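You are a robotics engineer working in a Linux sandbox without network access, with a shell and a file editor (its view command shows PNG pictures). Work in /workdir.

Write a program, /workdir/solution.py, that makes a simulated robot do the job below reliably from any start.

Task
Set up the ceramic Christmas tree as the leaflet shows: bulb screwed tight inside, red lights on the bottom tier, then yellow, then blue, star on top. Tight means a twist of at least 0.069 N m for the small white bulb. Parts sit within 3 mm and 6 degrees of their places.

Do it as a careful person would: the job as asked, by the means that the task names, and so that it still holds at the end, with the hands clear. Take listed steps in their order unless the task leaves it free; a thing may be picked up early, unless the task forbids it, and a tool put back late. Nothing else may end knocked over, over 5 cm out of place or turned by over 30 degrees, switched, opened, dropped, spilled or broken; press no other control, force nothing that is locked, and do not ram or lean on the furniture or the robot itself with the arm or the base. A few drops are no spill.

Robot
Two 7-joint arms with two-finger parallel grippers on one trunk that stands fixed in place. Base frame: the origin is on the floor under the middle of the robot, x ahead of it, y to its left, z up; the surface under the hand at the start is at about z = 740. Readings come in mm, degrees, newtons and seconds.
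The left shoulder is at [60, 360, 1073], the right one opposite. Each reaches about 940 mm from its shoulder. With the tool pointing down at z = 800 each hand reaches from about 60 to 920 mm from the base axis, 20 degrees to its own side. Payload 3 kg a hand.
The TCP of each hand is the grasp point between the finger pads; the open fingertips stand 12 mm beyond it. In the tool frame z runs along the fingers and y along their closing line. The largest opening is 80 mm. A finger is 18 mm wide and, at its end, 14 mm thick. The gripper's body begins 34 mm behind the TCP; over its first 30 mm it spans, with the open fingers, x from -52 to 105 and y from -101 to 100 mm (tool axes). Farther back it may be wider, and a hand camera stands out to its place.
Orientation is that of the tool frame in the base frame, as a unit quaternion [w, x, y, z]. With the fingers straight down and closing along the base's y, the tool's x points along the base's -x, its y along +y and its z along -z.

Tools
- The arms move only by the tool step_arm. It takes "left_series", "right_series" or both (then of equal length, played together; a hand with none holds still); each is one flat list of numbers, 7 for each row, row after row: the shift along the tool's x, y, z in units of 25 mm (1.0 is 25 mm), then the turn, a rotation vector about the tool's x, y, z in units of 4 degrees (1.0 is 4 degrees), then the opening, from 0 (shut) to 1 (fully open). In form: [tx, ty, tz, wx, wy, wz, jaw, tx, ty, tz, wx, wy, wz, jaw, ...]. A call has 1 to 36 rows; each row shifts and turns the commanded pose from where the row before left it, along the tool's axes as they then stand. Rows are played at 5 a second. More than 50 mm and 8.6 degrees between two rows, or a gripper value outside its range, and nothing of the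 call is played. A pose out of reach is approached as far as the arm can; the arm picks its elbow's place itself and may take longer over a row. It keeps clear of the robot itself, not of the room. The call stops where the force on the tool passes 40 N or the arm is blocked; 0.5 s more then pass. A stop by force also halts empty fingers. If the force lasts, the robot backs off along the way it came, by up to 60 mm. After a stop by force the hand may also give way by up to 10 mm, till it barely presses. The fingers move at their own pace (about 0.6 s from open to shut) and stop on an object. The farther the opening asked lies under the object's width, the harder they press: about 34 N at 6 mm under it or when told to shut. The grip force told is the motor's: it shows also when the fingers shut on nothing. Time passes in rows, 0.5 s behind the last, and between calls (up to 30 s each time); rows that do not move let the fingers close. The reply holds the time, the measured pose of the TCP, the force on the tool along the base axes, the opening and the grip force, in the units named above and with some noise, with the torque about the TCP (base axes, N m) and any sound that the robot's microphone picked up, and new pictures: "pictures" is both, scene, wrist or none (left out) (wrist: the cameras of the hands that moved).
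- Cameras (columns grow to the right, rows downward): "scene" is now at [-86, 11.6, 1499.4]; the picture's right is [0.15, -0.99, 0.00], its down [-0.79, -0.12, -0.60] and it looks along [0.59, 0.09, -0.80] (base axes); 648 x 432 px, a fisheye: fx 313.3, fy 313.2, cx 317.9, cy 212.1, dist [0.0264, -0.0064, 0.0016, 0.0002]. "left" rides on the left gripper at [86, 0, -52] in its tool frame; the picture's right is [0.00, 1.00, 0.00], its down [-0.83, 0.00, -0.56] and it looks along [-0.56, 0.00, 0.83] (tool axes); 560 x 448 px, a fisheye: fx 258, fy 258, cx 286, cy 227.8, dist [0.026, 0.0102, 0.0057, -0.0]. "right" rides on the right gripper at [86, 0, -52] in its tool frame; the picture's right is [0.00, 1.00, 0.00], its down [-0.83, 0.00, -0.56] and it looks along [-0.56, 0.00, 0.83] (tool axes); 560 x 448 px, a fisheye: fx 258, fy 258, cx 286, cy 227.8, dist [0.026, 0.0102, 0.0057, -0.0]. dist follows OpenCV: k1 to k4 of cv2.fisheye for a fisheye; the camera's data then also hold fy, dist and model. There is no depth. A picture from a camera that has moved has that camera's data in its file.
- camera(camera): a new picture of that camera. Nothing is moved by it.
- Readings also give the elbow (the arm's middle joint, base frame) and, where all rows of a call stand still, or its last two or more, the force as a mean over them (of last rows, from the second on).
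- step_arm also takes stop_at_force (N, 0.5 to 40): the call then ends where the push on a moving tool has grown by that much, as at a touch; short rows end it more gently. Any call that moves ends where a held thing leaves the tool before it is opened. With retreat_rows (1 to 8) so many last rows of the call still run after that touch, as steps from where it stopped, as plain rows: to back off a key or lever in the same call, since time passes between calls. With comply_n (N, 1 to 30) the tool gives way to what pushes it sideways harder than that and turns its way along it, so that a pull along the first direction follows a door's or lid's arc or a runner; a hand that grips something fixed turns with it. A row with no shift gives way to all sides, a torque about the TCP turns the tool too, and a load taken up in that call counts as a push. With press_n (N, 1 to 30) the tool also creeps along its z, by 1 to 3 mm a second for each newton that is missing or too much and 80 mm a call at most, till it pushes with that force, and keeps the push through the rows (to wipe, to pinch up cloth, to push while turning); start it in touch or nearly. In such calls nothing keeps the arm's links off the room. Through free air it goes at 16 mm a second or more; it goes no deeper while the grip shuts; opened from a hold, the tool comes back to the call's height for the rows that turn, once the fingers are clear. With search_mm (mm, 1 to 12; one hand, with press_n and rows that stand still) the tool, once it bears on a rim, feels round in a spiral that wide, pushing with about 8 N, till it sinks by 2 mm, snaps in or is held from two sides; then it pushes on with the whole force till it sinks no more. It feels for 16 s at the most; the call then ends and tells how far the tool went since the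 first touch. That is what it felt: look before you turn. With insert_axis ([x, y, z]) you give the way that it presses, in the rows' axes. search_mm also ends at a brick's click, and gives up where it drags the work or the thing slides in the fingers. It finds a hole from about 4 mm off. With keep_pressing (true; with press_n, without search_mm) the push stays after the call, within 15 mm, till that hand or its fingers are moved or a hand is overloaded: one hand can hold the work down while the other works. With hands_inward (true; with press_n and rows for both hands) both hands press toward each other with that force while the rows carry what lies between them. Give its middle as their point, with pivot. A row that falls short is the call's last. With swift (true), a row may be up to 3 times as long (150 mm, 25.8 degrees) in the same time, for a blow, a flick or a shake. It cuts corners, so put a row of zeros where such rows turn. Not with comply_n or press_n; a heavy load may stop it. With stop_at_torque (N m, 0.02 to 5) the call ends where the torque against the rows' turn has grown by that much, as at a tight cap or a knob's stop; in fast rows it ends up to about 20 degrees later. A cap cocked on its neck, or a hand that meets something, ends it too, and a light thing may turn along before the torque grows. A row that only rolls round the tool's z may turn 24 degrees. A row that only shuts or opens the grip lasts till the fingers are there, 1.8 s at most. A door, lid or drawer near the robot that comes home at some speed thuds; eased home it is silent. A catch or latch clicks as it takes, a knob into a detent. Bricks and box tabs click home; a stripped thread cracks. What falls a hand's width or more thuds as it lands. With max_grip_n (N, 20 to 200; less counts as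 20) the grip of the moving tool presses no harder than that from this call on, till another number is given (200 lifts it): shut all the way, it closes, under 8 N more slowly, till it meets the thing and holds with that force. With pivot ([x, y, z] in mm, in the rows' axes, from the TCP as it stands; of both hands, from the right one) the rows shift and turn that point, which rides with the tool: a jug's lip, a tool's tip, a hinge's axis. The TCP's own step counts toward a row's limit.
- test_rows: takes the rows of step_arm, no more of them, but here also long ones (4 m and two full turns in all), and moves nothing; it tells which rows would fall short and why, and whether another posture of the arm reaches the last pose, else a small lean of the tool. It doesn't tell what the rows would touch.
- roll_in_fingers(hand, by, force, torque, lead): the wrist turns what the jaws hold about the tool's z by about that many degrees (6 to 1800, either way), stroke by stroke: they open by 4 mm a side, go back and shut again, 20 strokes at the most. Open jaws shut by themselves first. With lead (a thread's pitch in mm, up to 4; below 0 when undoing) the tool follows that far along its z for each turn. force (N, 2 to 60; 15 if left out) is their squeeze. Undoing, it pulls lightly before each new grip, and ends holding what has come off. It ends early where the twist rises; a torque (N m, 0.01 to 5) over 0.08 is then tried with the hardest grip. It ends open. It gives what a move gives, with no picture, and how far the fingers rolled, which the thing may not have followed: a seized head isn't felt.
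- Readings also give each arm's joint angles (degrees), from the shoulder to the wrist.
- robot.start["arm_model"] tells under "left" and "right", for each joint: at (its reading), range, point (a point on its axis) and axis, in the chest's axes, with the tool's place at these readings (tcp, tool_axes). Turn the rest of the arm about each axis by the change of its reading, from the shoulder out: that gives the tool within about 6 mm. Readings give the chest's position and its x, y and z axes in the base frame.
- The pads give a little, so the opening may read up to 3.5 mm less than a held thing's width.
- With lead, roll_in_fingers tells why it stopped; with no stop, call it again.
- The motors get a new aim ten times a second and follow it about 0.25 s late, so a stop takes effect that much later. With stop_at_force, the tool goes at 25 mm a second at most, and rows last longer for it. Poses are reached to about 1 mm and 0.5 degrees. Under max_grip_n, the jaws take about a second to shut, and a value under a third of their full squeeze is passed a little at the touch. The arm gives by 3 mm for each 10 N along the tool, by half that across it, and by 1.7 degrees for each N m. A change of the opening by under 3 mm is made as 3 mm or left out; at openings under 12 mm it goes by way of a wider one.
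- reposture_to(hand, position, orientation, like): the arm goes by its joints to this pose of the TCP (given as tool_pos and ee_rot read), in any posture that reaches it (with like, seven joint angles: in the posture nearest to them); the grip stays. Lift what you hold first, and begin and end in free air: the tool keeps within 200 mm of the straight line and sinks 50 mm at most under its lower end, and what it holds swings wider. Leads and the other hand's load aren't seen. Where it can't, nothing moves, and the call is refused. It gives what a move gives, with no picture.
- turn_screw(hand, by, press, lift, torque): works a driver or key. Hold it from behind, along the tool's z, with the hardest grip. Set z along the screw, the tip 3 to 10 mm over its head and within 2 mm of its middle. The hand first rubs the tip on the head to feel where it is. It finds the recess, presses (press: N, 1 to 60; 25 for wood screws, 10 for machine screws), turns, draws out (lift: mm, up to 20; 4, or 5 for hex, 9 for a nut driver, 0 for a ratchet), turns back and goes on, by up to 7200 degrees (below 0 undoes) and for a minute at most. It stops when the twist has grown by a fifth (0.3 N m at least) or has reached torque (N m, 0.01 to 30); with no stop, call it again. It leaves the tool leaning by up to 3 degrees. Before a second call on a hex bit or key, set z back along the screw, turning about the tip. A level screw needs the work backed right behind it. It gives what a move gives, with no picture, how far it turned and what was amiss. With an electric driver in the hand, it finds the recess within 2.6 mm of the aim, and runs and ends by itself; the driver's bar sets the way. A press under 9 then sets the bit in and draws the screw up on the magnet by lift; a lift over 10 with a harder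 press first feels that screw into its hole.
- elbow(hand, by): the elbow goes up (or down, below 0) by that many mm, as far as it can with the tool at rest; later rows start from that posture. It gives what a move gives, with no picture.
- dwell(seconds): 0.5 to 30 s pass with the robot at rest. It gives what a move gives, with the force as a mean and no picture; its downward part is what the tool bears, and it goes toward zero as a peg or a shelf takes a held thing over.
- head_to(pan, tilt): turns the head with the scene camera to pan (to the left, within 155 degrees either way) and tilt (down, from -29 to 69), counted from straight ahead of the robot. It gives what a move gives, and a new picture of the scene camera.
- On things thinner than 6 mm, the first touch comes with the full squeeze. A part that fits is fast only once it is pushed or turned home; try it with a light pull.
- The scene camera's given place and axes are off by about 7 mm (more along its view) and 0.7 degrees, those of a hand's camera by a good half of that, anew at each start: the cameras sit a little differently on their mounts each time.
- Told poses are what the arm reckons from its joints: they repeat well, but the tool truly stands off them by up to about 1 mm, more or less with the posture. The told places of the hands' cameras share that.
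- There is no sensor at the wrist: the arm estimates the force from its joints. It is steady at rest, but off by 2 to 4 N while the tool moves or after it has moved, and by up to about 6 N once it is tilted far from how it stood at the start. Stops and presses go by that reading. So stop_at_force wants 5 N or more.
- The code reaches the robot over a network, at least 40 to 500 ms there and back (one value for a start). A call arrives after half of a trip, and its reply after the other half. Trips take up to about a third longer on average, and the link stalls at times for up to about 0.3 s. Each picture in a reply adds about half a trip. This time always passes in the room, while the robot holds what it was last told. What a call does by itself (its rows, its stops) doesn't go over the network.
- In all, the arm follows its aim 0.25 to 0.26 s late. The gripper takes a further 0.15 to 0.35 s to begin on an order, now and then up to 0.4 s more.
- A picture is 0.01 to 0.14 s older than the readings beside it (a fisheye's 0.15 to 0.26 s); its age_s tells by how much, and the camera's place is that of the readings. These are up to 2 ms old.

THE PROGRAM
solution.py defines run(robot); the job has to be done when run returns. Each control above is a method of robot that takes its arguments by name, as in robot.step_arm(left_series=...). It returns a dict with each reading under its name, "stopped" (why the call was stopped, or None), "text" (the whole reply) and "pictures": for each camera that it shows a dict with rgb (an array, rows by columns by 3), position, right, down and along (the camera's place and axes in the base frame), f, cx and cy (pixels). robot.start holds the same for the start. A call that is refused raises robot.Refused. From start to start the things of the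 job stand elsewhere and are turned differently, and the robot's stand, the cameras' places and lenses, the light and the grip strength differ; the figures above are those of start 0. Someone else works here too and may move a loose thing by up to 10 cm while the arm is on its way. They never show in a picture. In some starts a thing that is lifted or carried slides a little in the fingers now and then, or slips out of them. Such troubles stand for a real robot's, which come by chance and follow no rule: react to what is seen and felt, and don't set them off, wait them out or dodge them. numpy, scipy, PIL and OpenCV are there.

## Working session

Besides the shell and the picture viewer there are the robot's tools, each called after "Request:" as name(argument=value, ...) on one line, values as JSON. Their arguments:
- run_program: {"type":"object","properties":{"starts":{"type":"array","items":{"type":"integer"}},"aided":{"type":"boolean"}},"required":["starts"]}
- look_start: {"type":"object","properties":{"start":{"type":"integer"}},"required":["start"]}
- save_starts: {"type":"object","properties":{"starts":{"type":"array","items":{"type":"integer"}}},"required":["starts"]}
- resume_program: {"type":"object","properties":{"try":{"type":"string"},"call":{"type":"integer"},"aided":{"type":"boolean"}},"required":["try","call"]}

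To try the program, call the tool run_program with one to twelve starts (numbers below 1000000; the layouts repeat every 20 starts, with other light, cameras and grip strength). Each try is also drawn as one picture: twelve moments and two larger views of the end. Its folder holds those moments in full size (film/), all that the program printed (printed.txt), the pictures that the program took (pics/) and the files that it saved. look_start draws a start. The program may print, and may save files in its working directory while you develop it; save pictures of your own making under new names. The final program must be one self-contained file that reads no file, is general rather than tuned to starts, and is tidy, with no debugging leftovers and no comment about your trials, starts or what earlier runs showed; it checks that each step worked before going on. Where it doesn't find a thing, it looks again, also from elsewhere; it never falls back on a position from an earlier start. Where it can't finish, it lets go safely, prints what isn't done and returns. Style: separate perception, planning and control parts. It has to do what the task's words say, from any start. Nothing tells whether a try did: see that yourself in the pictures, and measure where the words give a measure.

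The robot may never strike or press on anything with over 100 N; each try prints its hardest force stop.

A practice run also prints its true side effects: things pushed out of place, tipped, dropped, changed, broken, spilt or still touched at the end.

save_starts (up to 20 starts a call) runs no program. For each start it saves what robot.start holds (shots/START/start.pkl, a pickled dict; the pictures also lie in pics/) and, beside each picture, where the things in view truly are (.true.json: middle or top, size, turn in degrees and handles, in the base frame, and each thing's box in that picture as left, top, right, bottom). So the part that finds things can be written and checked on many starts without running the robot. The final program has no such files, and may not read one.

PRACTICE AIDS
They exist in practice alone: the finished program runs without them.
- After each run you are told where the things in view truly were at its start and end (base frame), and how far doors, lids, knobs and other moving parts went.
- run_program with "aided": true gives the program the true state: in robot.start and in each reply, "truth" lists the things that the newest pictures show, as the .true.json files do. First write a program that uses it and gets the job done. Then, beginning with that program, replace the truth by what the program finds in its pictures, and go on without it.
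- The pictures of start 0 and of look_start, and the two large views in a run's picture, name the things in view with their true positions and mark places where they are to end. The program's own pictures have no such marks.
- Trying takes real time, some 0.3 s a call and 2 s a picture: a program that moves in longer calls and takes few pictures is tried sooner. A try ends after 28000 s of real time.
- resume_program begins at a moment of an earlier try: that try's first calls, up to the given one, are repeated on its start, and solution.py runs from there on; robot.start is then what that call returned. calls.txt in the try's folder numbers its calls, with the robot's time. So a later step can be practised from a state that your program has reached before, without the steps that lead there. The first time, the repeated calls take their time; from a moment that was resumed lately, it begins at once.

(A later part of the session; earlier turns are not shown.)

```bash
cd /workdir/dev; wc -l src/*.py; cat src/00_head.py src/10_geometry.py src/20_things.py
```

```text
    23 src/00_head.py
   205 src/10_geometry.py
   129 src/20_things.py
   256 src/30_perception.py
   451 src/32_finding.py
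   199 src/40_planning.py
   284 src/42_grips.py
   158 src/50_control.py
   314 src/55_skills.py
   140 src/60_job.py
  2159 total
"""Sets up the ceramic Christmas tree: bulb, tree, red, yellow and blue lights, star.

Lengths are in mm and angles in degrees. The file has five parts: geometry and the
shapes of the things, perception, planning, control, and the job that ties them together.
"""
import collections
import copy
import itertools

import cv2
import numpy as np
from scipy import ndimage
from scipy.spatial.transform import Rotation


class Setback(Exception):
    """A step did not work; it may be tried again after another look."""


class Refusal(Setback):
    """The robot would not do a call, and nothing has moved."""


# ======================================================================================
# Geometry
# ======================================================================================

X, Y, Z = np.eye(3)


def unit(v):
    return v / (np.linalg.norm(v, axis=-1, keepdims=True) + 1e-12)


def turn(axis, angle=1.0):
    return Rotation.from_rotvec(np.asarray(axis, float) * angle, degrees=True).as_matrix()


def angle_between(a, b):
    return np.degrees(np.arccos(np.clip(unit(a) @ unit(b), -1, 1)))


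def heading_of(v):
    return np.degrees(np.arctan2(v[1], v[0]))


def flat_distance(a, b):
    return np.hypot(a[0] - b[0], a[1] - b[1])


def ramp(values, low, high):
    return np.clip((values - low) / (high - low), 0, 1)


def grid(*axes):
    """All combinations of the values, one per row."""
    return np.stack(np.meshgrid(*axes, indexing="ij"), -1).reshape(-1, len(axes)).astype(float)


def ring(radius, height, count=20, first=0.0):
    a = np.radians(first + np.arange(count) * 360 / count)
    return np.stack([radius * np.cos(a), radius * np.sin(a), np.full(count, height)], 1)


class Pose:
    """A frame: its origin p and its axes, the columns of R."""

    def __init__(self, p=(0, 0, 0), R=np.eye(3)):
        self.p, self.R = np.array(p, float), np.array(R, float)

    @classmethod
    def along(cls, p, axis):
        """The frame whose z is the axis and whose y is level."""
        axis = unit(axis)
        y = Y if axis[2] > 0.9999 else unit(np.cross(axis, Z))
        return cls(p, np.stack([np.cross(y, axis), y, axis], 1))

    @property
    def axis(self):
        return self.R[:, 2]

    @property
    def tilt(self):
        return angle_between(self.axis, Z)

    def __matmul__(self, other):
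        return Pose(self.apply(other.p), self.R @ other.R)

    def inverse(self):
        return Pose(-self.R.T @ self.p, self.R.T)

    def apply(self, points):
        return np.asarray(points, float) @ self.R.T + self.p

    def local(self, points):
        return (np.asarray(points, float) - self.p) @ self.R

    def moved(self, shift):
        """Shifted along the base axes."""
        return Pose(self.p + shift, self.R)

    def stepped(self, shift=(0, 0, 0), rotation=(0, 0, 0)):
        """Shifted along and turned about its own axes."""
        return self @ Pose(shift, turn(rotation))

    def step_to(self, other):
        """The shift and the rotation vector, in its own axes, that lead to the other pose."""
        rotation = Rotation.from_matrix(self.R.T @ other.R).as_rotvec(degrees=True)
        return self.local(other.p), rotation

    def path_to(self, other, shift_step, turn_step):
        """Evenly spaced poses up to and with the other one."""
        shift, rotation = self.step_to(other)
        count = 1 + int(max(np.linalg.norm(shift) / shift_step,
                            np.linalg.norm(rotation) / turn_step))
        return [self.stepped(shift * k / count, rotation * k / count) for k in range(1, count + 1)]


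class Shape:
    """A solid with convex pieces (sets of points) and a distance(points)."""

    def hides(self, eye, points):
        """Which of the points lie behind it, as seen from the eye."""
        ways, left = unit(eye - points), np.linalg.norm(eye - points, axis=1)
        points, hidden = points.copy(), np.zeros(len(points), bool)
        while len(live := np.flatnonzero((left > 0) & ~hidden)):
            gaps = self.distance(points[live])
            hidden[live] = gaps < 0
            points[live] += np.maximum(gaps, 3)[:, None] * ways[live]
            left[live] -= np.maximum(gaps, 3)
        return hidden


class Block(Shape):
    """A box, between two corners."""

    def __init__(self, low, high, frame=Pose()):
        self.low, self.high = np.minimum(low, high), np.maximum(low, high)
        self.frame = frame
        self.pieces = [frame.apply(grid(*zip(self.low, self.high)))]

    def distance(self, points):
        local = self.frame.local(points)
        outside = np.maximum(self.low - local, local - self.high)
        return np.linalg.norm(np.maximum(outside, 0), axis=-1) + np.minimum(outside.max(-1), 0)

    def hides(self, eye, points):
        eye = self.frame.local(eye)
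        ways = self.frame.local(points) - eye + 1e-9
        low, high = (self.low - eye) / ways, (self.high - eye) / ways
        enters, leaves = np.minimum(low, high).max(-1), np.maximum(low, high).min(-1)
        return (enters < leaves) & (enters < 1) & (leaves > 0)

    def surface(self, spacing):
        points = grid(*[np.linspace(a, b, 2 + int((b - a) / spacing))
                        for a, b in zip(self.low, self.high)])
        return self.frame.apply(points[((points == self.low) | (points == self.high)).any(1)])


class Lathe(Shape):
    """A solid of revolution about z, made of convex sections of (radius, height) points."""

    BORDER = 30

    def __init__(self, *sections):
        self.pieces = [np.vstack([ring(r, h, 20 if r < 15 else 40) for r, h in section])
                       for section in sections]
        radius, self.height = np.vstack(sections).max(0)
        self.cell = 0.2 if radius < 15 else 0.5
        size = np.array([self.height + 2 * self.BORDER, radius + self.BORDER]) / self.cell
        solid = np.zeros(size.astype(int), np.uint8)
        for section in sections:
            outline = np.array([(0, section[0][1]), *section, (0, section[-1][1])], float)
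            cv2.fillPoly(solid, [np.int32(np.round((outline + (0, self.BORDER)) / self.cell))], 1)
        self.field = self.cell * (ndimage.distance_transform_edt(1 - solid)
                                  - ndimage.distance_transform_edt(solid))

    def distance(self, points):
        at = np.stack([points[..., 2] + self.BORDER, np.hypot(points[..., 0], points[..., 1])], -1)
        cell = np.clip(at / self.cell + 0.5, 0, np.array(self.field.shape) - 1).astype(int)
        within = self.field[cell[..., 0], cell[..., 1]]
        beyond = np.linalg.norm(at - cell * self.cell, axis=-1)
        return np.where(beyond > self.cell, np.hypot(within, beyond), within)


class Union(Shape):
    """Several shapes as one; its outline may be given apart from them."""

    def __init__(self, shapes, pieces=None):
        self.shapes = shapes
        self.pieces = pieces or [piece for shape in shapes for piece in shape.pieces]

    def distance(self, points):
        return np.min([shape.distance(points) for shape in self.shapes], axis=0)


class Balls(Shape):
    def __init__(self, centres, radii):
        self.centres, self.radii = centres, radii
        self.pieces = [centres + radii[:, None], centres - radii[:, None]]

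    def distance(self, points):
        gaps = np.linalg.norm(points[..., None, :] - self.centres, axis=-1) - self.radii
        return gaps.min(-1)


class Thing:
    """A shape that stands somewhere. A floor is a thing that others rest on."""

    def __init__(self, name, shape, pose, floor=False):
        self.name, self.shape, self.pose, self.floor = name, shape, pose, floor
        self.views = []     # close views of it, since it was last found or touched

    def points(self):
        return self.pose.apply(np.vstack(self.shape.pieces))

    @property
    def middle(self):
        corners = np.vstack(self.shape.pieces)
        return self.pose.apply((corners.min(0) + corners.max(0)) / 2)

    def distance(self, points):
        return self.shape.distance(self.pose.local(points))

    def hides(self, eye, points):
        return self.shape.hides(self.pose.local(eye), self.pose.local(points))


# ======================================================================================
# The things of the job and the hand. A part's origin is the middle of its lower end.
# ======================================================================================

PEG = Lathe([(1.7, 0), (2.3, 0.8), (2.3, 11)],
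            [(4.8, 11), (5.7, 13), (5.8, 19), (5.6, 23.5), (4.5, 28), (2.7, 31.5), (0.5, 34)])
PEG_COLOUR = Lathe([(1.4, 0.7), (2, 1.4), (2, 11.3)],       # what shows of it in full colour
                   [(4.4, 11.3), (5.2, 13), (5.45, 19), (5.4, 23.5), (4.25, 28), (2.5, 31.4),
                    (0.3, 33.8)])
BULB = Lathe([(2.9, 0), (5.6, 3), (5.6, 13)],
             [(7.3, 13), (9.7, 19), (10.5, 27), (10.1, 34), (7.6, 41), (4.6, 45), (2.2, 47)])
BASE = Lathe([(62.3, 6.6), (62.4, 9), (46, 24)], [(44, 24), (48.4, 33.4)], [(29, 33), (29, 42)],
             [(62, 0), (62, 6.6)])
TREE = Lathe([(86, 0), (88, 8), (60, 35)], [(60, 35), (68, 42), (38, 75)],
             [(38, 75), (45, 84), (21, 114)], [(21, 114), (27, 120), (12.5, 150)],
             [(12.5, 150), (17.5, 156), (7, 187)])
SOCKET = Lathe([(10.1, 34), (10.1, 37.5)])
HOLE = Balls(np.array([3 * Z]), np.array([8.0]))    # stands for all that hides a stem in its hole
STEM_LENGTH = 11
SOCKET_HEIGHT = 38          # the mouth of the lamp socket, over the base's foot
BULB_ON_THREAD = 33         # the bulb's lower end before it is screwed in, over the base's foot
BULB_TIGHT = 25             # and afterwards
BULB_PITCH = 2.5
BULB_TORQUE = 0.1           # N m: well over what is asked, and too little to spin the base
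TREE_SEAT = 34              # the tree's foot, over the base's foot
STAR_MIDDLE = 35


def star_shape():
    """A five-pointed star in the x-z plane, on a collar and a stem."""
    def corner(radius, angle, y):
        return (radius * np.sin(np.radians(angle)), y,
                STAR_MIDDLE + radius * np.cos(np.radians(angle)))

    arms = [np.array([corner(r, a + da, side * y) for side in (-1, 1)
                      for r, da, y in ((20.5, 0, 2), (9.3, -36, 2), (9.3, 36, 2), (0, 0, 5))])
            for a in range(0, 360, 72)]
    foot = Lathe([(1.9, 0), (2.3, 0.7), (2.3, 11)], [(5, 11), (5, 25)])
    return Union([foot, Block((-20, -5, 18), (20, 5, 56))], foot.pieces + arms)


STAR = star_shape()

# The mouths of the holes in the tree's frame. The star stands along the tree's x.
HOLES = np.vstack([ring(83, 16, 5, -90), ring(60.1, 58, 4, 45), ring(39.7, 98, 3, -90), 187 * Z])
HOLE_SPOTS = HOLES - 1.5 * Z        # where they look darkest
HOLE_PARTS = ["red"] * 5 + ["yellow"] * 4 + ["blue"] * 3 + ["star"]
COLOURS = ("red", "yellow", "blue")

# The tray's frame: the middle of its felt, with y along it and the racks toward -y.
TRAY_HEIGHT = 9
TRAY = Block((-130, -421, -TRAY_HEIGHT), (130, 421, 0))
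RACKS = [Block((32, -280, 0), (58, -140, 15)), Block((-28, -330, 0), (-2, -140, 15)),
         Block((-88, -380, 0), (-62, -140, 15)), Block((30, -380, 0), (70, -340, 15)),
         Block((-90, 345, 0), (-50, 385, 17))]
STAR_PERCH = (50, -360, 3)  # the bottom of the hole in the star's rack
TABLE_HEIGHT = 740          # roughly; the tray gives it exactly
TABLE_FRONT = 350           # how far the table surely extends from the tray's middle to the robot
REACH_X, REACH_Y = (200, 1050), (-720, 720)
TABLE = Block((-3000, -3000, -500), (3000, 3000, 0))

# The leaflet's frame: the middle of its lower edge, with x toward its back.
LEAFLET = Union([Block((0, -210, 0), (4, 210, 297), Pose((0, 0, 5), turn(Y, 30))),
                 Block((3, -210, 0), (270, 210, 8)), Block((90, -210, 0), (220, 210, 150))])

SHAPES = {"red": PEG, "yellow": PEG, "blue": PEG, "star": STAR, "bulb": BULB, "base": BASE,
          "tree": TREE, "tray": TRAY, "leaflet": LEAFLET}

# Small parts: the height of their bulk, and the colour and the widths of the blobs they make.
BULK = {"red": 20, "yellow": 20, "blue": 20, "star": 31, "bulb": 29}
LYING_HEIGHTS = {"red": 5.8, "yellow": 5.8, "blue": 5.8, "star": 5, "bulb": 10.5}
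FEATURES = {"red": "red", "yellow": "gold", "blue": "blue", "star": "gold", "bulb": "white"}
BLOB_WIDTHS = {"red": (6, 24), "yellow": (6, 24), "blue": (6, 24), "star": (12, 45),
               "bulb": (14, 36)}

# What shows of each thing: groups of pieces that may cover each other, each with its feature.
LOOKS = {"red": [[("red", piece) for piece in PEG_COLOUR.pieces]],
         "yellow": [[("gold", piece) for piece in PEG_COLOUR.pieces]],
         "blue": [[("blue", piece) for piece in PEG_COLOUR.pieces]],
         "star": [[("gold", piece) for piece in STAR.pieces]],
         "bulb": [[("tan", BULB.pieces[0]), ("white", BULB.pieces[1])]],
         "base": [[("bright", piece) for piece in BASE.pieces[:3]], [("dark", SOCKET.pieces[0])]],
         "tree": [[("green", piece) for piece in TREE.pieces]],
         "tray": [[("tan", block.pieces[0])] for block in (TRAY, *RACKS)],
         "leaflet": [[("bright", LEAFLET.pieces[0])]]}

DOWN = np.diag([-1.0, 1.0, -1.0])
FULLY_OPEN = 80
FINGERTIP = 12              # beyond the TCP
CAMERA_MOUNT = Pose((86, 0, -52), turn(Y, -34.3) @ turn(Z, 90))


def pointing(heading, lean=0.0):
    """Fingers down, the camera facing the heading; a positive lean lowers the camera."""
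    return turn(Z, heading) @ turn(Y, -lean) @ DOWN


def finger_blocks(opening):
    """The fingertips first, then their shanks, in the tool frame."""
    y = opening / 2
    return [Block((-x, side * (y + inner), low), (x, side * (y + outer), high))
            for x, inner, outer, low, high in ((9, 0, 14.5, -6, 12), (10, 6, 21, -14, -6),
                                               (10.5, 11, 27, -36, -14))
            for side in (-1, 1)]


# Edges of the hand that its camera sees: from, to, and the way toward the dark side. Those of a
# finger count their y from its pad's face.
FINGER_EDGES = [((8.7, 9.26, -4), (8.7, 9.26, 7), -Y), ((8.7, 14.38, -4), (8.7, 14.38, 7), Y),
                ((8.7, 11, 9.5), (8.7, 12.7, 9.5), Z), ((9.5, 16.93, -9), (9.5, 23.46, -19), Y),
                ((10.3, 25.28, -24), (10.3, 25.28, -29), Y), ((-8.1, 2, -6.1), (-8.1, 7, -6.1), X)]
BODY_EDGE = ((14.3, 4, -34.8), (14.3, 85, -34.8), Z)

HAND_BLOCKS = [Block((-22, -101, -50), (22, 101, -34)), Block((-24, -103, -103), (24, 103, -50)),
               Block((-28, -70, -103), (28, 70, -50)), Block((-32, -40, -103), (32, 40, -55)),
               Block((-52, -22, -82), (-30, 22, -44)), Block((27, -12, -100), (90, 12, -66)),
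               Block((-16, -13, -26), (16, 17, 4), CAMERA_MOUNT),
               Block((-44, -44, -160), (44, 44, -103)), Block((-30, -90, -160), (30, 90, -105))]


def seat(tree, hole):
    """The pose of a part that sits in the hole."""
    return tree.pose.stepped(HOLES[hole] - STEM_LENGTH * Z)


def hand_as_things(tool, opening, body=HAND_BLOCKS):
    return [Thing("hand", block, tool) for block in finger_blocks(opening) + body]
```

```bash
cd /workdir/dev; cat src/40_planning.py src/42_grips.py
```

```text
# ======================================================================================
# Planning: postures, clearances, paths and grips
# ======================================================================================

SIDES = {"left": 1, "right": -1}
OTHER_SIDE = {"left": "right", "right": "left"}


class Arm:
    """The kinematics of one arm, for many postures at once."""

    NEUTRAL = np.array([10, 10, 5, 110, 0, 70, -45.0])
    PULL = np.array([120, 120, 90, 200, 110, 200, 300.0])
    COMFORT = np.array([(-120, 120), (-70, 70), (-120, 120), (50, 150), (-120, 120), (30, 150),
                        (-185, 95.0)])
    SEEDS = np.array([NEUTRAL, (50, 30, -40, 100, 50, 70, 0), (-30, 30, 50, 100, -50, 70, 0)])
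    RADII = np.array([55, 55, 60, 55, 55, 80, 80, 80, 90, 80.0])

    def __init__(self, start, side):
        model = start["arm_model"][side]
        chest = Pose(start["chest position"], np.transpose(start["chest axes"]))
        self.zero = np.array(model["at"], float)
        self.limits = np.array(model["range"], float) + (6, -6)
        self.limits[3, 0], self.limits[5, 0] = 25, 12    # neither stretched nor a straight wrist
        self.points = chest.apply(model["point"])
        self.axes = unit(np.array(model["axis"]) @ chest.R.T)
        self.cross = np.array([np.cross(np.eye(3), axis) for axis in self.axes])
        self.tool = chest @ Pose(model["tcp"],
                                 Rotation.from_matrix(np.transpose(model["tool_axes"])).as_matrix())
        self.rest = self.solve(np.array([(330, SIDES[side] * 520, 1150)]), DOWN[None])[0][0]

    def chain(self, q):
        """The tool's places and orientations, and the joints' points and axes."""
        a = np.radians(q - self.zero)[..., None, None]
        turns = np.eye(3) + np.sin(a) * self.cross + (1 - np.cos(a)) * (self.cross @ self.cross)
        R, shift = np.tile(np.eye(3), (len(q), 1, 1)), np.zeros((len(q), 3))
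        points, axes = np.empty((len(q), 7, 3)), np.empty((len(q), 7, 3))
        for i in range(7):
            points[:, i], axes[:, i] = R @ self.points[i] + shift, R @ self.axes[i]
            R = R @ turns[:, i]
            shift = points[:, i] - R @ self.points[i]
        return R @ self.tool.p + shift, R @ self.tool.R, points, axes

    def pose(self, q):
        p, R, _, _ = self.chain(q[None])
        return Pose(p[0], R[0])

    def balls(self, q):
        """The middles of balls that cover the wrist, the forearm and the upper arm."""
        p, R, points, axes = self.chain(q)
        shoulder, elbow, wrist = points[:, 1], points[:, 3], points[:, 5]
        return np.stack([p - 180 * R[..., 2], p - 230 * R[..., 2], wrist,
                         wrist - 55 * axes[:, 5], wrist + 55 * axes[:, 5],
                         *[wrist + t * (elbow - wrist) for t in (0.3, 0.5, 0.75, 1)],
                         (shoulder + elbow) / 2], 1)

    def strain(self, q):
        """How awkward the postures are, and the slope of that."""
        over = (q - np.clip(q, *self.COMFORT.T)) / 15
        off = (q - self.NEUTRAL) / self.PULL
        return (over ** 2 + off ** 2).sum(1), 2 * over / 15 + 2 * off / self.PULL

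    def settle(self, p, R, q, steps, easing):
        """Moves postures onto the poses; gives them with their strain, infinite if they fail."""
        q, middle = q.copy(), self.limits[6].mean()
        for step in range(steps + 1):
            at, facing, points, axes = self.chain(q)
            error = np.hstack([(p - at) / 300,
                               Rotation.from_matrix(R @ facing.swapaxes(1, 2)).as_rotvec()])
            if step == steps:
                break
            J = np.concatenate([np.cross(axes, at[:, None] - points) / 300, axes], 2)
            ease = np.clip(-self.strain(q)[1] * easing * (step < steps - 4), -0.15, 0.15)
            rest = error - np.einsum("nij,ni->nj", J, ease)
            weights = np.linalg.solve(J.swapaxes(1, 2) @ J + 0.002 * np.eye(6), rest[..., None])
            change = ease + (J @ weights)[..., 0]
            q += np.degrees(change / np.maximum(1, np.abs(change).max(1, keepdims=True) / 0.5))
            q[:, 6] = (q[:, 6] - middle + 180) % 360 - 180 + middle
            q[:, :6] = np.clip(q[:, :6], *self.limits[:6].T)
        reached = (np.abs(error).max(1) < 0.003) & (np.abs(q[:, 6] - middle)
                                                    < self.limits[6, 1] - middle)
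        return q, np.where(reached, self.strain(q)[0], np.inf)

    def solve(self, p, R):
        """The least awkward posture for each pose."""
        count, seeds = len(p), len(self.SEEDS)
        q, strain = self.settle(np.repeat(p, seeds, 0), np.repeat(R, seeds, 0),
                                np.tile(self.SEEDS, (count, 1)), 30, 3.0)
        best = np.arange(count) * seeds + strain.reshape(count, seeds).argmin(1)
        return q[best], strain[best]


class Space:
    """The room as one hand finds it: obstacles, its opening, and what it carries."""

    BODY = np.vstack([block.surface(14) for block in HAND_BLOCKS])
    BODY_MARGIN, ARM_MARGIN, FAR = 3, 8, 30

    def __init__(self, arm, things, opening, load=None):
        self.arm, self.things = arm, things
        blocks = finger_blocks(opening)
        fingers = [b.surface(4) for b in blocks[:2]] + [b.surface(8) for b in blocks[2:]]
        near = np.vstack(fingers + ([load.points()] if load else []))
        self.cloud = np.vstack([near, self.BODY])
        self.margins = np.r_[np.zeros(len(near)), np.full(len(self.BODY), self.BODY_MARGIN)]

    def gaps(self, points, margins):
        """For each set of points, its least gap to the obstacles and that to the floors."""
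        flat, margins = points.reshape(-1, 3), np.tile(margins, len(points))
        reach = margins.max() + self.FAR
        gaps = np.full((2, len(flat)), float(self.FAR))
        low, high = flat.min(0) - reach, flat.max(0) + reach
        for thing in self.things:
            corners = thing.points()
            first, last = corners.min(0), corners.max(0)
            if (first > high).any() or (last < low).any():
                continue
            near = np.flatnonzero(flat[:, 2] < last[2] + reach)
            for i in (0, 1):
                near = near[(flat[near, i] > first[i] - reach) & (flat[near, i] < last[i] + reach)]
            if len(near):
                row = gaps[int(thing.floor)]
                row[near] = np.minimum(row[near], thing.distance(flat[near]) - margins[near])
        return gaps.reshape(2, len(points), -1).min(2)

    def hand_gaps(self, p, R):
        return self.gaps(self.cloud @ R.swapaxes(1, 2) + p[:, None], self.margins)

    def arm_gap(self, q):
        return self.gaps(self.arm.balls(q), self.arm.RADII + self.ARM_MARGIN).min(0)

    def posture_gap(self, q):
        return np.minimum(self.hand_gaps(*self.arm.chain(q)[:2]).min(0), self.arm_gap(q))

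    def rate(self, routes, least=1.0, ample=6.0):
        """Rates routes, which are lists of tool poses of one length, passed in straight lines.

        Gives a score for each (minus infinity if it can't be done) and its first posture.
        """
        p = np.array([[pose.p for pose in route] for route in routes])
        R = np.array([[pose.R for pose in route] for route in routes])
        gap, strain = np.full(len(routes), float(ample)), np.zeros(len(routes))
        q = np.zeros((len(routes), 7))
        for k in reversed(range(p.shape[1])):
            live = np.flatnonzero(gap >= least)
            if len(live):
                to_things, to_floors = self.hand_gaps(p[live, k], R[live, k])
                gap[live] = np.minimum(gap[live], np.where(to_floors > 0.3, to_things, -np.inf))
        live = np.flatnonzero(gap >= least)
        for k in reversed(range(p.shape[1])):
            if not len(live):
                break
            if k == p.shape[1] - 1:
                found, cost = self.arm.solve(p[live, k], R[live, k])
            else:
                found, cost = self.arm.settle(p[live, k], R[live, k], q[live], 8, 0.0)
                cost[np.abs(found - q[live]).max(1) > 100] = np.inf
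            cost[self.arm_gap(found) < 0] = np.inf
            q[live], strain[live] = found, np.maximum(strain[live], cost)
            live = live[np.isfinite(cost)]
        return np.where(gap >= least, gap - ample - strain, -np.inf), q

    def transit(self, start, goal):
        """Postures that lead from one to the other by straight moves of the joints."""
        wanted = min(20, *self.posture_gap(np.array([start, goal]))) - 2

        def clear(*postures):
            return all(self.posture_gap(np.linspace(a, b, 2 + int(np.abs(b - a).max() / 3))).min()
                       >= wanted for a, b in zip(postures, postures[1:]))

        def raised(q, height):
            pose = self.arm.pose(q)
            p = np.array([[*pose.p[:2], max(height, pose.p[2] + 10)]])
            return self.arm.settle(p, pose.R[None], q[None], 12, 0.0)[0][0]

        if clear(start, goal):
            return [goal]
        lowest = min(self.arm.pose(q).p[2] for q in (start, goal))
        heights = lowest + np.array([50, 100, 170, 250, 330])
        for height in heights:
            first, last = raised(start, height), raised(goal, height)
            for way in ([first], [last], [first, last]):
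                if clear(start, *way, goal):
                    return [*way, goal]
        random = np.random.default_rng(0)
        for _ in range(150):
            first, last = (raised(q, random.choice(heights)) for q in (start, goal))
            between = np.clip((first + last) / 2 + random.normal(0, 25, 7), *self.arm.limits.T)
            if clear(first, between, last) and clear(start, first) and clear(last, goal):
                return [first, between, last, goal]
        raise Setback("there is no free way for the arm")


def arm_as_things(arm, q, pose, opening):
    """An arm with its hand, as obstacles for the other one."""
    return [Thing("arm", Balls(arm.balls(q[None])[0], arm.RADII), Pose()),
            *hand_as_things(pose, opening)]


# ---- Grips, and the choice of hand, grip and place

class Grip:
    """A way to hold a thing: its pose in the tool frame and its width between the pads.

    The pads meet its axis at the height, at that point of the tool frame. With a positive slant
    its lower end turns toward the hand's camera. A slight skew goes away as the fingers close;
    with a skew of 90 they take it by its ends.
    """

    def __init__(self, width, height, point, slant=0, roll=0, skew=0):
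        R = turn(Y, slant) @ DOWN @ turn(X, skew) @ turn(Z, roll)
        self.pose = Pose(point - height * R[:, 2], R)
        self.width, self.height, self.cost = width, height, min(abs(skew), 45) / 10
        self.opening = width + 9 + abs(skew) % 90 / 3

    def centred(self, hold):
        """The thing's pose in the tool frame, once the pads have closed on it."""
        contact = hold.apply(self.height * Z)
        axis = unit(hold.axis * (1, 0, 1)) if abs(hold.axis[1]) < 0.5 else hold.axis
        return adjusted(hold, np.r_[-contact[1] * Y, np.degrees(np.cross(hold.axis, axis))], contact)


def lying_grip(name, slant, height, width=None, **more):
    """A grip on a lying part, with the pads' lower corners as near the floor as they may go."""
    lean, radius = slant % 180 - 90, LYING_HEIGHTS[name]
    side, slope = (1 if lean > 0 else -1), np.tan(np.radians(abs(lean))) + 1e-6
    rise = min(radius - 0.8, 7)
    middle = (min(rise / slope, 18 * np.hypot(1, slope) - rise * slope) - rise * slope) / 2
    point = (9 * side, 0, FINGERTIP) - turn(Y, lean) @ (side * middle, 0, rise)
    return Grip(width or 2 * radius, height, point, slant, **more)


# Grips with which a part can be put in its place, and further ones that only serve to move it.
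GRIPS = {"bulb": [lying_grip("bulb", slant, 27) for slant in (-70, -80, -90)]
         + [Grip(21, 27, 7 * Z, slant) for slant in (50, 30, 0, -45)],
         "star": [Grip(10, 33, 4 * Z, slant) for slant in (30, 15, 0, -30)]
         + [lying_grip("star", slant, 22, 25, roll=90) for slant in (-90, -80)]}
SPARE_GRIPS = {"bulb": [lying_grip("bulb", side * slant, 27, skew=skew) for skew in (0, 22, -22)
                        for slant in (90, 70, 110, 125) for side in (1, -1)]
               + [lying_grip("bulb", slant, 24, 47, skew=90) for slant in (90, 65, 115)],
               "star": [lying_grip("star", slant, 24, 25, roll=90) for slant in (80, 115, -115)]}
for colour in COLOURS:
    GRIPS[colour] = ([Grip(11.6, 20, 8 * Z, slant) for slant in (30, 20, 10, 0)]
                     + [lying_grip(colour, slant, 20.5) for slant in (-70, -80, -90)]
                     + [Grip(11.6, 20, 8 * Z, -45)])
    SPARE_GRIPS[colour] = (
        [lying_grip(colour, slant, 20, skew=skew) for skew in (0, 22, -22)
         for slant in (80, 70, 60, 50, 100, 110, 120, -100, -110, -120, -130, -136)]
        + [lying_grip(colour, slant, 17, 34, skew=skew) for skew in (90, -90)
           for slant in (90, 70, 55, 45, 40, 110)]
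        + [lying_grip(colour, slant, height, skew=skew) for height in (17, 14.5)
           for skew in (0, 11, -11) for slant in (90, -90)]
        + [Grip(11.6, 20, 8 * Z, -25)])
CARRYING_GRIPS = {"tree": Grip(35, 156, 0 * Z), "base": Grip(58, 39, 8 * Z)}
SCREWING_GRIP = Grip(21, 32, 0 * Z)

# A way for a hand: to which goal, at what roll about the goal's axis, and through which poses.
# The last of them is the tool's pose at the goal; the posture is that for the first.
Way = collections.namedtuple("Way", "goal roll route score side posture", defaults=[None] * 3)


def back(tool, distance, up=0):
    """The tool drawn back along its fingers, and raised."""
    return tool.stepped(-distance * Z).moved(up * Z)


def pick_route(tool):
    return [back(tool, *step) for step in
            ((110, 0), (40, 0), (20, 0), (10, 0), (0, 50), (0, 25), (0, 10), (0, 0))]


def put_route(tool):
    return [back(tool, *step) for step in
            ((50, 80), (35, 35), (15, 22), (0, 14), (35, 0), (15, 0), (0, 0))]


def carry_route(tool, target, height):
    """From one pose to the other, at that height of the TCP."""
    first, last = (Pose((*pose.p[:2], height), R) for pose, R in
                   ((tool, straightened(tool).R), (target, target.R)))
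    shift, rotation = first.step_to(last)
    return [first.stepped(shift * k / 4, rotation * k / 4) for k in range(5)] + [target]


def straightened(pose):
    """The pose, turned so that its axis is plumb."""
    plumb = Z * np.sign(pose.axis[2])
    return Pose(pose.p, turn(np.degrees(np.cross(pose.axis, plumb))) @ pose.R)


def tool_for(goal, roll, hold):
    """The tool's pose when what it holds is at the goal, rolled about its own axis."""
    return goal.stepped(rotation=roll * Z) @ hold.inverse()


def best_of(ways):
    return max(filter(None, ways), key=lambda way: way.score, default=None)


class Planner:
    """Chooses among the ways to take and to place things, with the other arm at rest."""

    AMPLE = -1.5        # the score of a way that needs no bettering
    ROLLS = range(0, 360, 15)

    def __init__(self, arms, scene, ignored=()):
        self.arms, self.scene, self.ignored = arms, scene, ignored

    def choose(self, side, ways, opening, without=(), least=1.5, costs=0):
        """The best of the ways that keep the least gap to all things, or None."""
        if not ways:
            return None
        other = self.arms[OTHER_SIDE[side]]
        resting = arm_as_things(other, other.rest, other.pose(other.rest), FULLY_OPEN)
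        space = Space(self.arms[side], self.scene.things([*without, *self.ignored]) + resting,
                      opening)
        scores, postures = space.rate([way.route for way in ways], least)
        scores -= np.add(costs, [self.drawback(way.route[-1]) for way in ways])
        k = scores.argmax()
        if np.isfinite(scores[k]):
            return ways[k]._replace(score=scores[k], side=side, posture=postures[k])
        return None

    def drawback(self, tool):
        """Jaws that aren't level count against a pose, and so do earlier mishaps there."""
        steps = (np.linalg.norm(tool.step_to(pose), axis=1) / (25, 35) for pose in self.scene.mishaps)
        return 10 * abs(tool.R[2, 1]) + 3 * sum(np.exp(-step @ step) for step in steps)

    def pick(self, side, part, grip, least=1.5, near=None):
        """The best way to grip the part from above; with near, only ways close to that pose."""
        if part.name == "star":
            frame, rolls = part.pose, (0, 180)
        else:
            frame, rolls = Pose.along(part.pose.p, part.pose.axis), self.ROLLS
        sunk = self.scene.floor_under(part.middle) - part.points()[:, 2].min()
        frame = frame.moved(np.clip(sunk, 0, 2) * Z)
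        tools = {roll: tool_for(frame, roll, grip.pose) for roll in rolls}
        ways = [Way(part, roll, pick_route(tool)) for roll, tool in tools.items()
                if tool.axis[2] < -0.62 and not (near and np.linalg.norm(near.step_to(tool)[1]) > 25)]
        return self.choose(side, ways, grip.opening, [part], least)

    def picks(self, part, grips):
        """All ways to take the part, each with its grip."""
        for grip, side in itertools.product(grips, self.arms):
            if pick := self.pick(side, part, grip):
                yield pick, grip

    def put(self, side, name, grip, hold=None, least=1.5):
        """The best way to set a small part into a place that is meant for it."""
        ways = [Way(key, roll, put_route(tool_for(place, roll, hold or grip.pose)))
                for key, place in self.scene.places(name).items()
                for roll in ((0, 180) if name == "star" else self.ROLLS)]
        return self.choose(side, ways, grip.opening, least=least)

    def direct_pick(self, part):
        """The best way to take the part so that it can be put in its place, with its grip."""
        best, grips = (-np.inf, None), GRIPS[part.name]
        for pick, grip in self.picks(part, grips):
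            if put := self.put(pick.side, part.name, grip):
                score = pick.score + put.score - grips.index(grip) / 3
                if score > best[0]:
                    best = (score, (pick, grip))
                if score > 2 * self.AMPLE:
                    break
        return best[1]

    def any_pick(self, part):
        """The best way to take the part at all, with its grip."""
        return max(self.picks(part, GRIPS[part.name] + SPARE_GRIPS[part.name]),
                   key=lambda pair: pair[0].score - pair[1].cost, default=None)

    def obstacle_to(self, part):
        """A loose part or the tree that has to go before the part can be taken, or None."""
        near = [thing for thing in (*self.scene.loose, self.scene.tree)
                if thing is not part and thing.distance(part.middle) < 200]
        near.sort(key=lambda thing: (thing is self.scene.tree, thing.distance(part.middle)))
        for count, thing in enumerate(near, 1):
            if Planner(self.arms, self.scene, near[:count]).any_pick(part):
                return thing
        return None

    def tree_turn(self, part):
        """A pose for the tree, turned so that the part can be put in, or None."""
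        best = (-np.inf, None)
        for pick, grip in self.picks(part, GRIPS[part.name]):
            for angle in sorted(range(-165, 181, 15), key=abs)[1:]:
                pose = self.scene.tree.pose.stepped(rotation=angle * Z)
                put = Planner(self.arms, self.scene.with_tree_at(pose)).put(
                    pick.side, part.name, grip, least=2)
                if put and put.score - abs(angle) / 60 > best[0]:
                    best = (put.score - abs(angle) / 60, pose)
            if best[1]:
                break
        return best[1]

    def carry(self, thing, goals, lift):
        """The best way to carry the tree or the base, upright, to one of the poses."""
        grip, ways = CARRYING_GRIPS[thing.name], []
        for goal, roll in itertools.product(goals, self.ROLLS):
            tool, target = (tool_for(pose, roll, grip.pose) for pose in (thing.pose, goal))
            path = carry_route(tool, target, max(tool.p[2], target.p[2]) + lift)
            ways.append(Way(goal, roll, [back(tool, 110), tool, *path]))
        return best_of(self.choose(side, ways, grip.opening, [thing]) for side in self.arms)

    def free_spots(self, thing, radius, room):
        """Level spots on the tray and the table with that room round a thing, the nearest first."""
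        scene = self.scene
        local = grid(np.arange(radius - TABLE_FRONT, 131, 15), np.arange(-420, 421, 15), [0])
        beyond = (np.abs(local) - TRAY.high)[:, :2].max(1)
        local[:, 2] = -TRAY_HEIGHT * (beyond > 0)
        spots = scene.tray.pose.apply(local[(beyond < -min(radius, 50)) | (beyond > radius + 5)])
        spots = spots[spots[:, 0] > 320]
        for other, height in itertools.product(scene.things([thing]), (8, 25)):
            if not other.floor:
                spots = spots[other.distance(spots + height * Z) > radius + room]
        return spots[np.argsort(np.linalg.norm(spots - thing.pose.p, axis=1))]

    def aside(self, side, part, grip, hold):
        """A way to put a part down where either hand can take it again with the plainest grip.

        The part's pose tells where it is, and whether it is to stand or to lie.
        """
        scene, axis, lying = self.scene, part.pose.axis, part.pose.tilt > 45
        if lying:
            level = turn(Z, -heading_of(axis)) @ turn(unit(np.cross(Z, axis)), 90 - part.pose.tilt)
            resting = Pose((-BULK[part.name], 0, LYING_HEIGHTS[part.name]), level @ part.pose.R)
            headings = np.arange(-105, 106, 15)
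        else:
            resting, headings = Pose(R=straightened(part.pose).R), np.arange(0, 360, 30)
        spots = self.free_spots(part, 25, 20)
        for thing, room in ((scene.base, 170), (scene.tree, 130), (scene.leaflet, 130)):
            spots = spots[thing.distance(spots + 10 * Z) > room]
        best = (-1, None)
        for spot in spots[::max(1, len(spots) // 25)]:
            goals = [Pose(spot, turn(Z, heading)) @ resting for heading in headings]
            ways = [Way(goal, 0, pick_route(goal.moved(Z) @ hold.inverse())) for goal in goals]
            if way := self.choose(side, ways, grip.opening, costs=lying * abs(headings) / 60):
                moved = Thing(part.name, part.shape, way.goal)
                grip_then = next(self.picks(moved, GRIPS[part.name]), (None, grip))[1]
                hands = sum(pick.score > -4 for pick, _ in self.picks(moved, [grip_then]))
                best = max(best, (hands, way), key=lambda pair: pair[0])
                if hands == 2:
                    break
        return best[1]

    def tree_aside(self, part):
        """The best way to set the tree down far from the part and clear of the base."""
        tree = self.scene.tree
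        spots = [spot for spot in self.free_spots(tree, 90, 12)
                 if flat_distance(spot, part.middle) > 280
                 and flat_distance(spot, self.scene.base.pose.p) > 200]
        goals = [Pose(spot, straightened(tree.pose).R) for spot in spots[:60:6]]
        return next(filter(None, (self.carry(tree, [goal], 90) for goal in goals)), None)

    def steadier_base(self):
        """A pose near by where the base stands more surely on the tray or off it, or None."""
        scene, base = self.scene, self.scene.base
        shifts = grid(*[np.arange(-40, 41, 5)] * 2, [0])
        shifts = shifts[np.argsort(np.linalg.norm(shifts, axis=1))]
        spots = base.pose.p + shifts[np.linalg.norm(shifts, axis=1) <= 40]
        beyond = (np.abs(scene.tray.pose.local(spots)) - TRAY.high)[:, :2].max(1)
        support = np.where(beyond > 65, 40, np.minimum(-beyond, 40))
        if support[0] > 30:
            return None
        for other in scene.things([base]):
            if not other.floor:
                support[other.distance(np.c_[spots[:, :2], np.full(len(spots), scene.height + 18)])
                        < 68] = -100
        best = spots[support.argmax()]
        if support.max() < max(support[0] + 10, 8):
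            return None
        return Pose((*best[:2], scene.floor_under(best)), straightened(base.pose).R)

    def parts_in_the_way(self):
        """The loose parts that would be out of reach with the tree on its base."""
        future = self.scene.with_tree_at(self.scene.tree_place())
        future.filled = set(range(len(HOLES) - 1))
        planner = Planner(self.arms, future)
        return [part for part in self.scene.loose
                if future.tree.distance(part.points()).min() < 8
                or not any(planner.picks(part, GRIPS[part.name] + SPARE_GRIPS[part.name]))]
```

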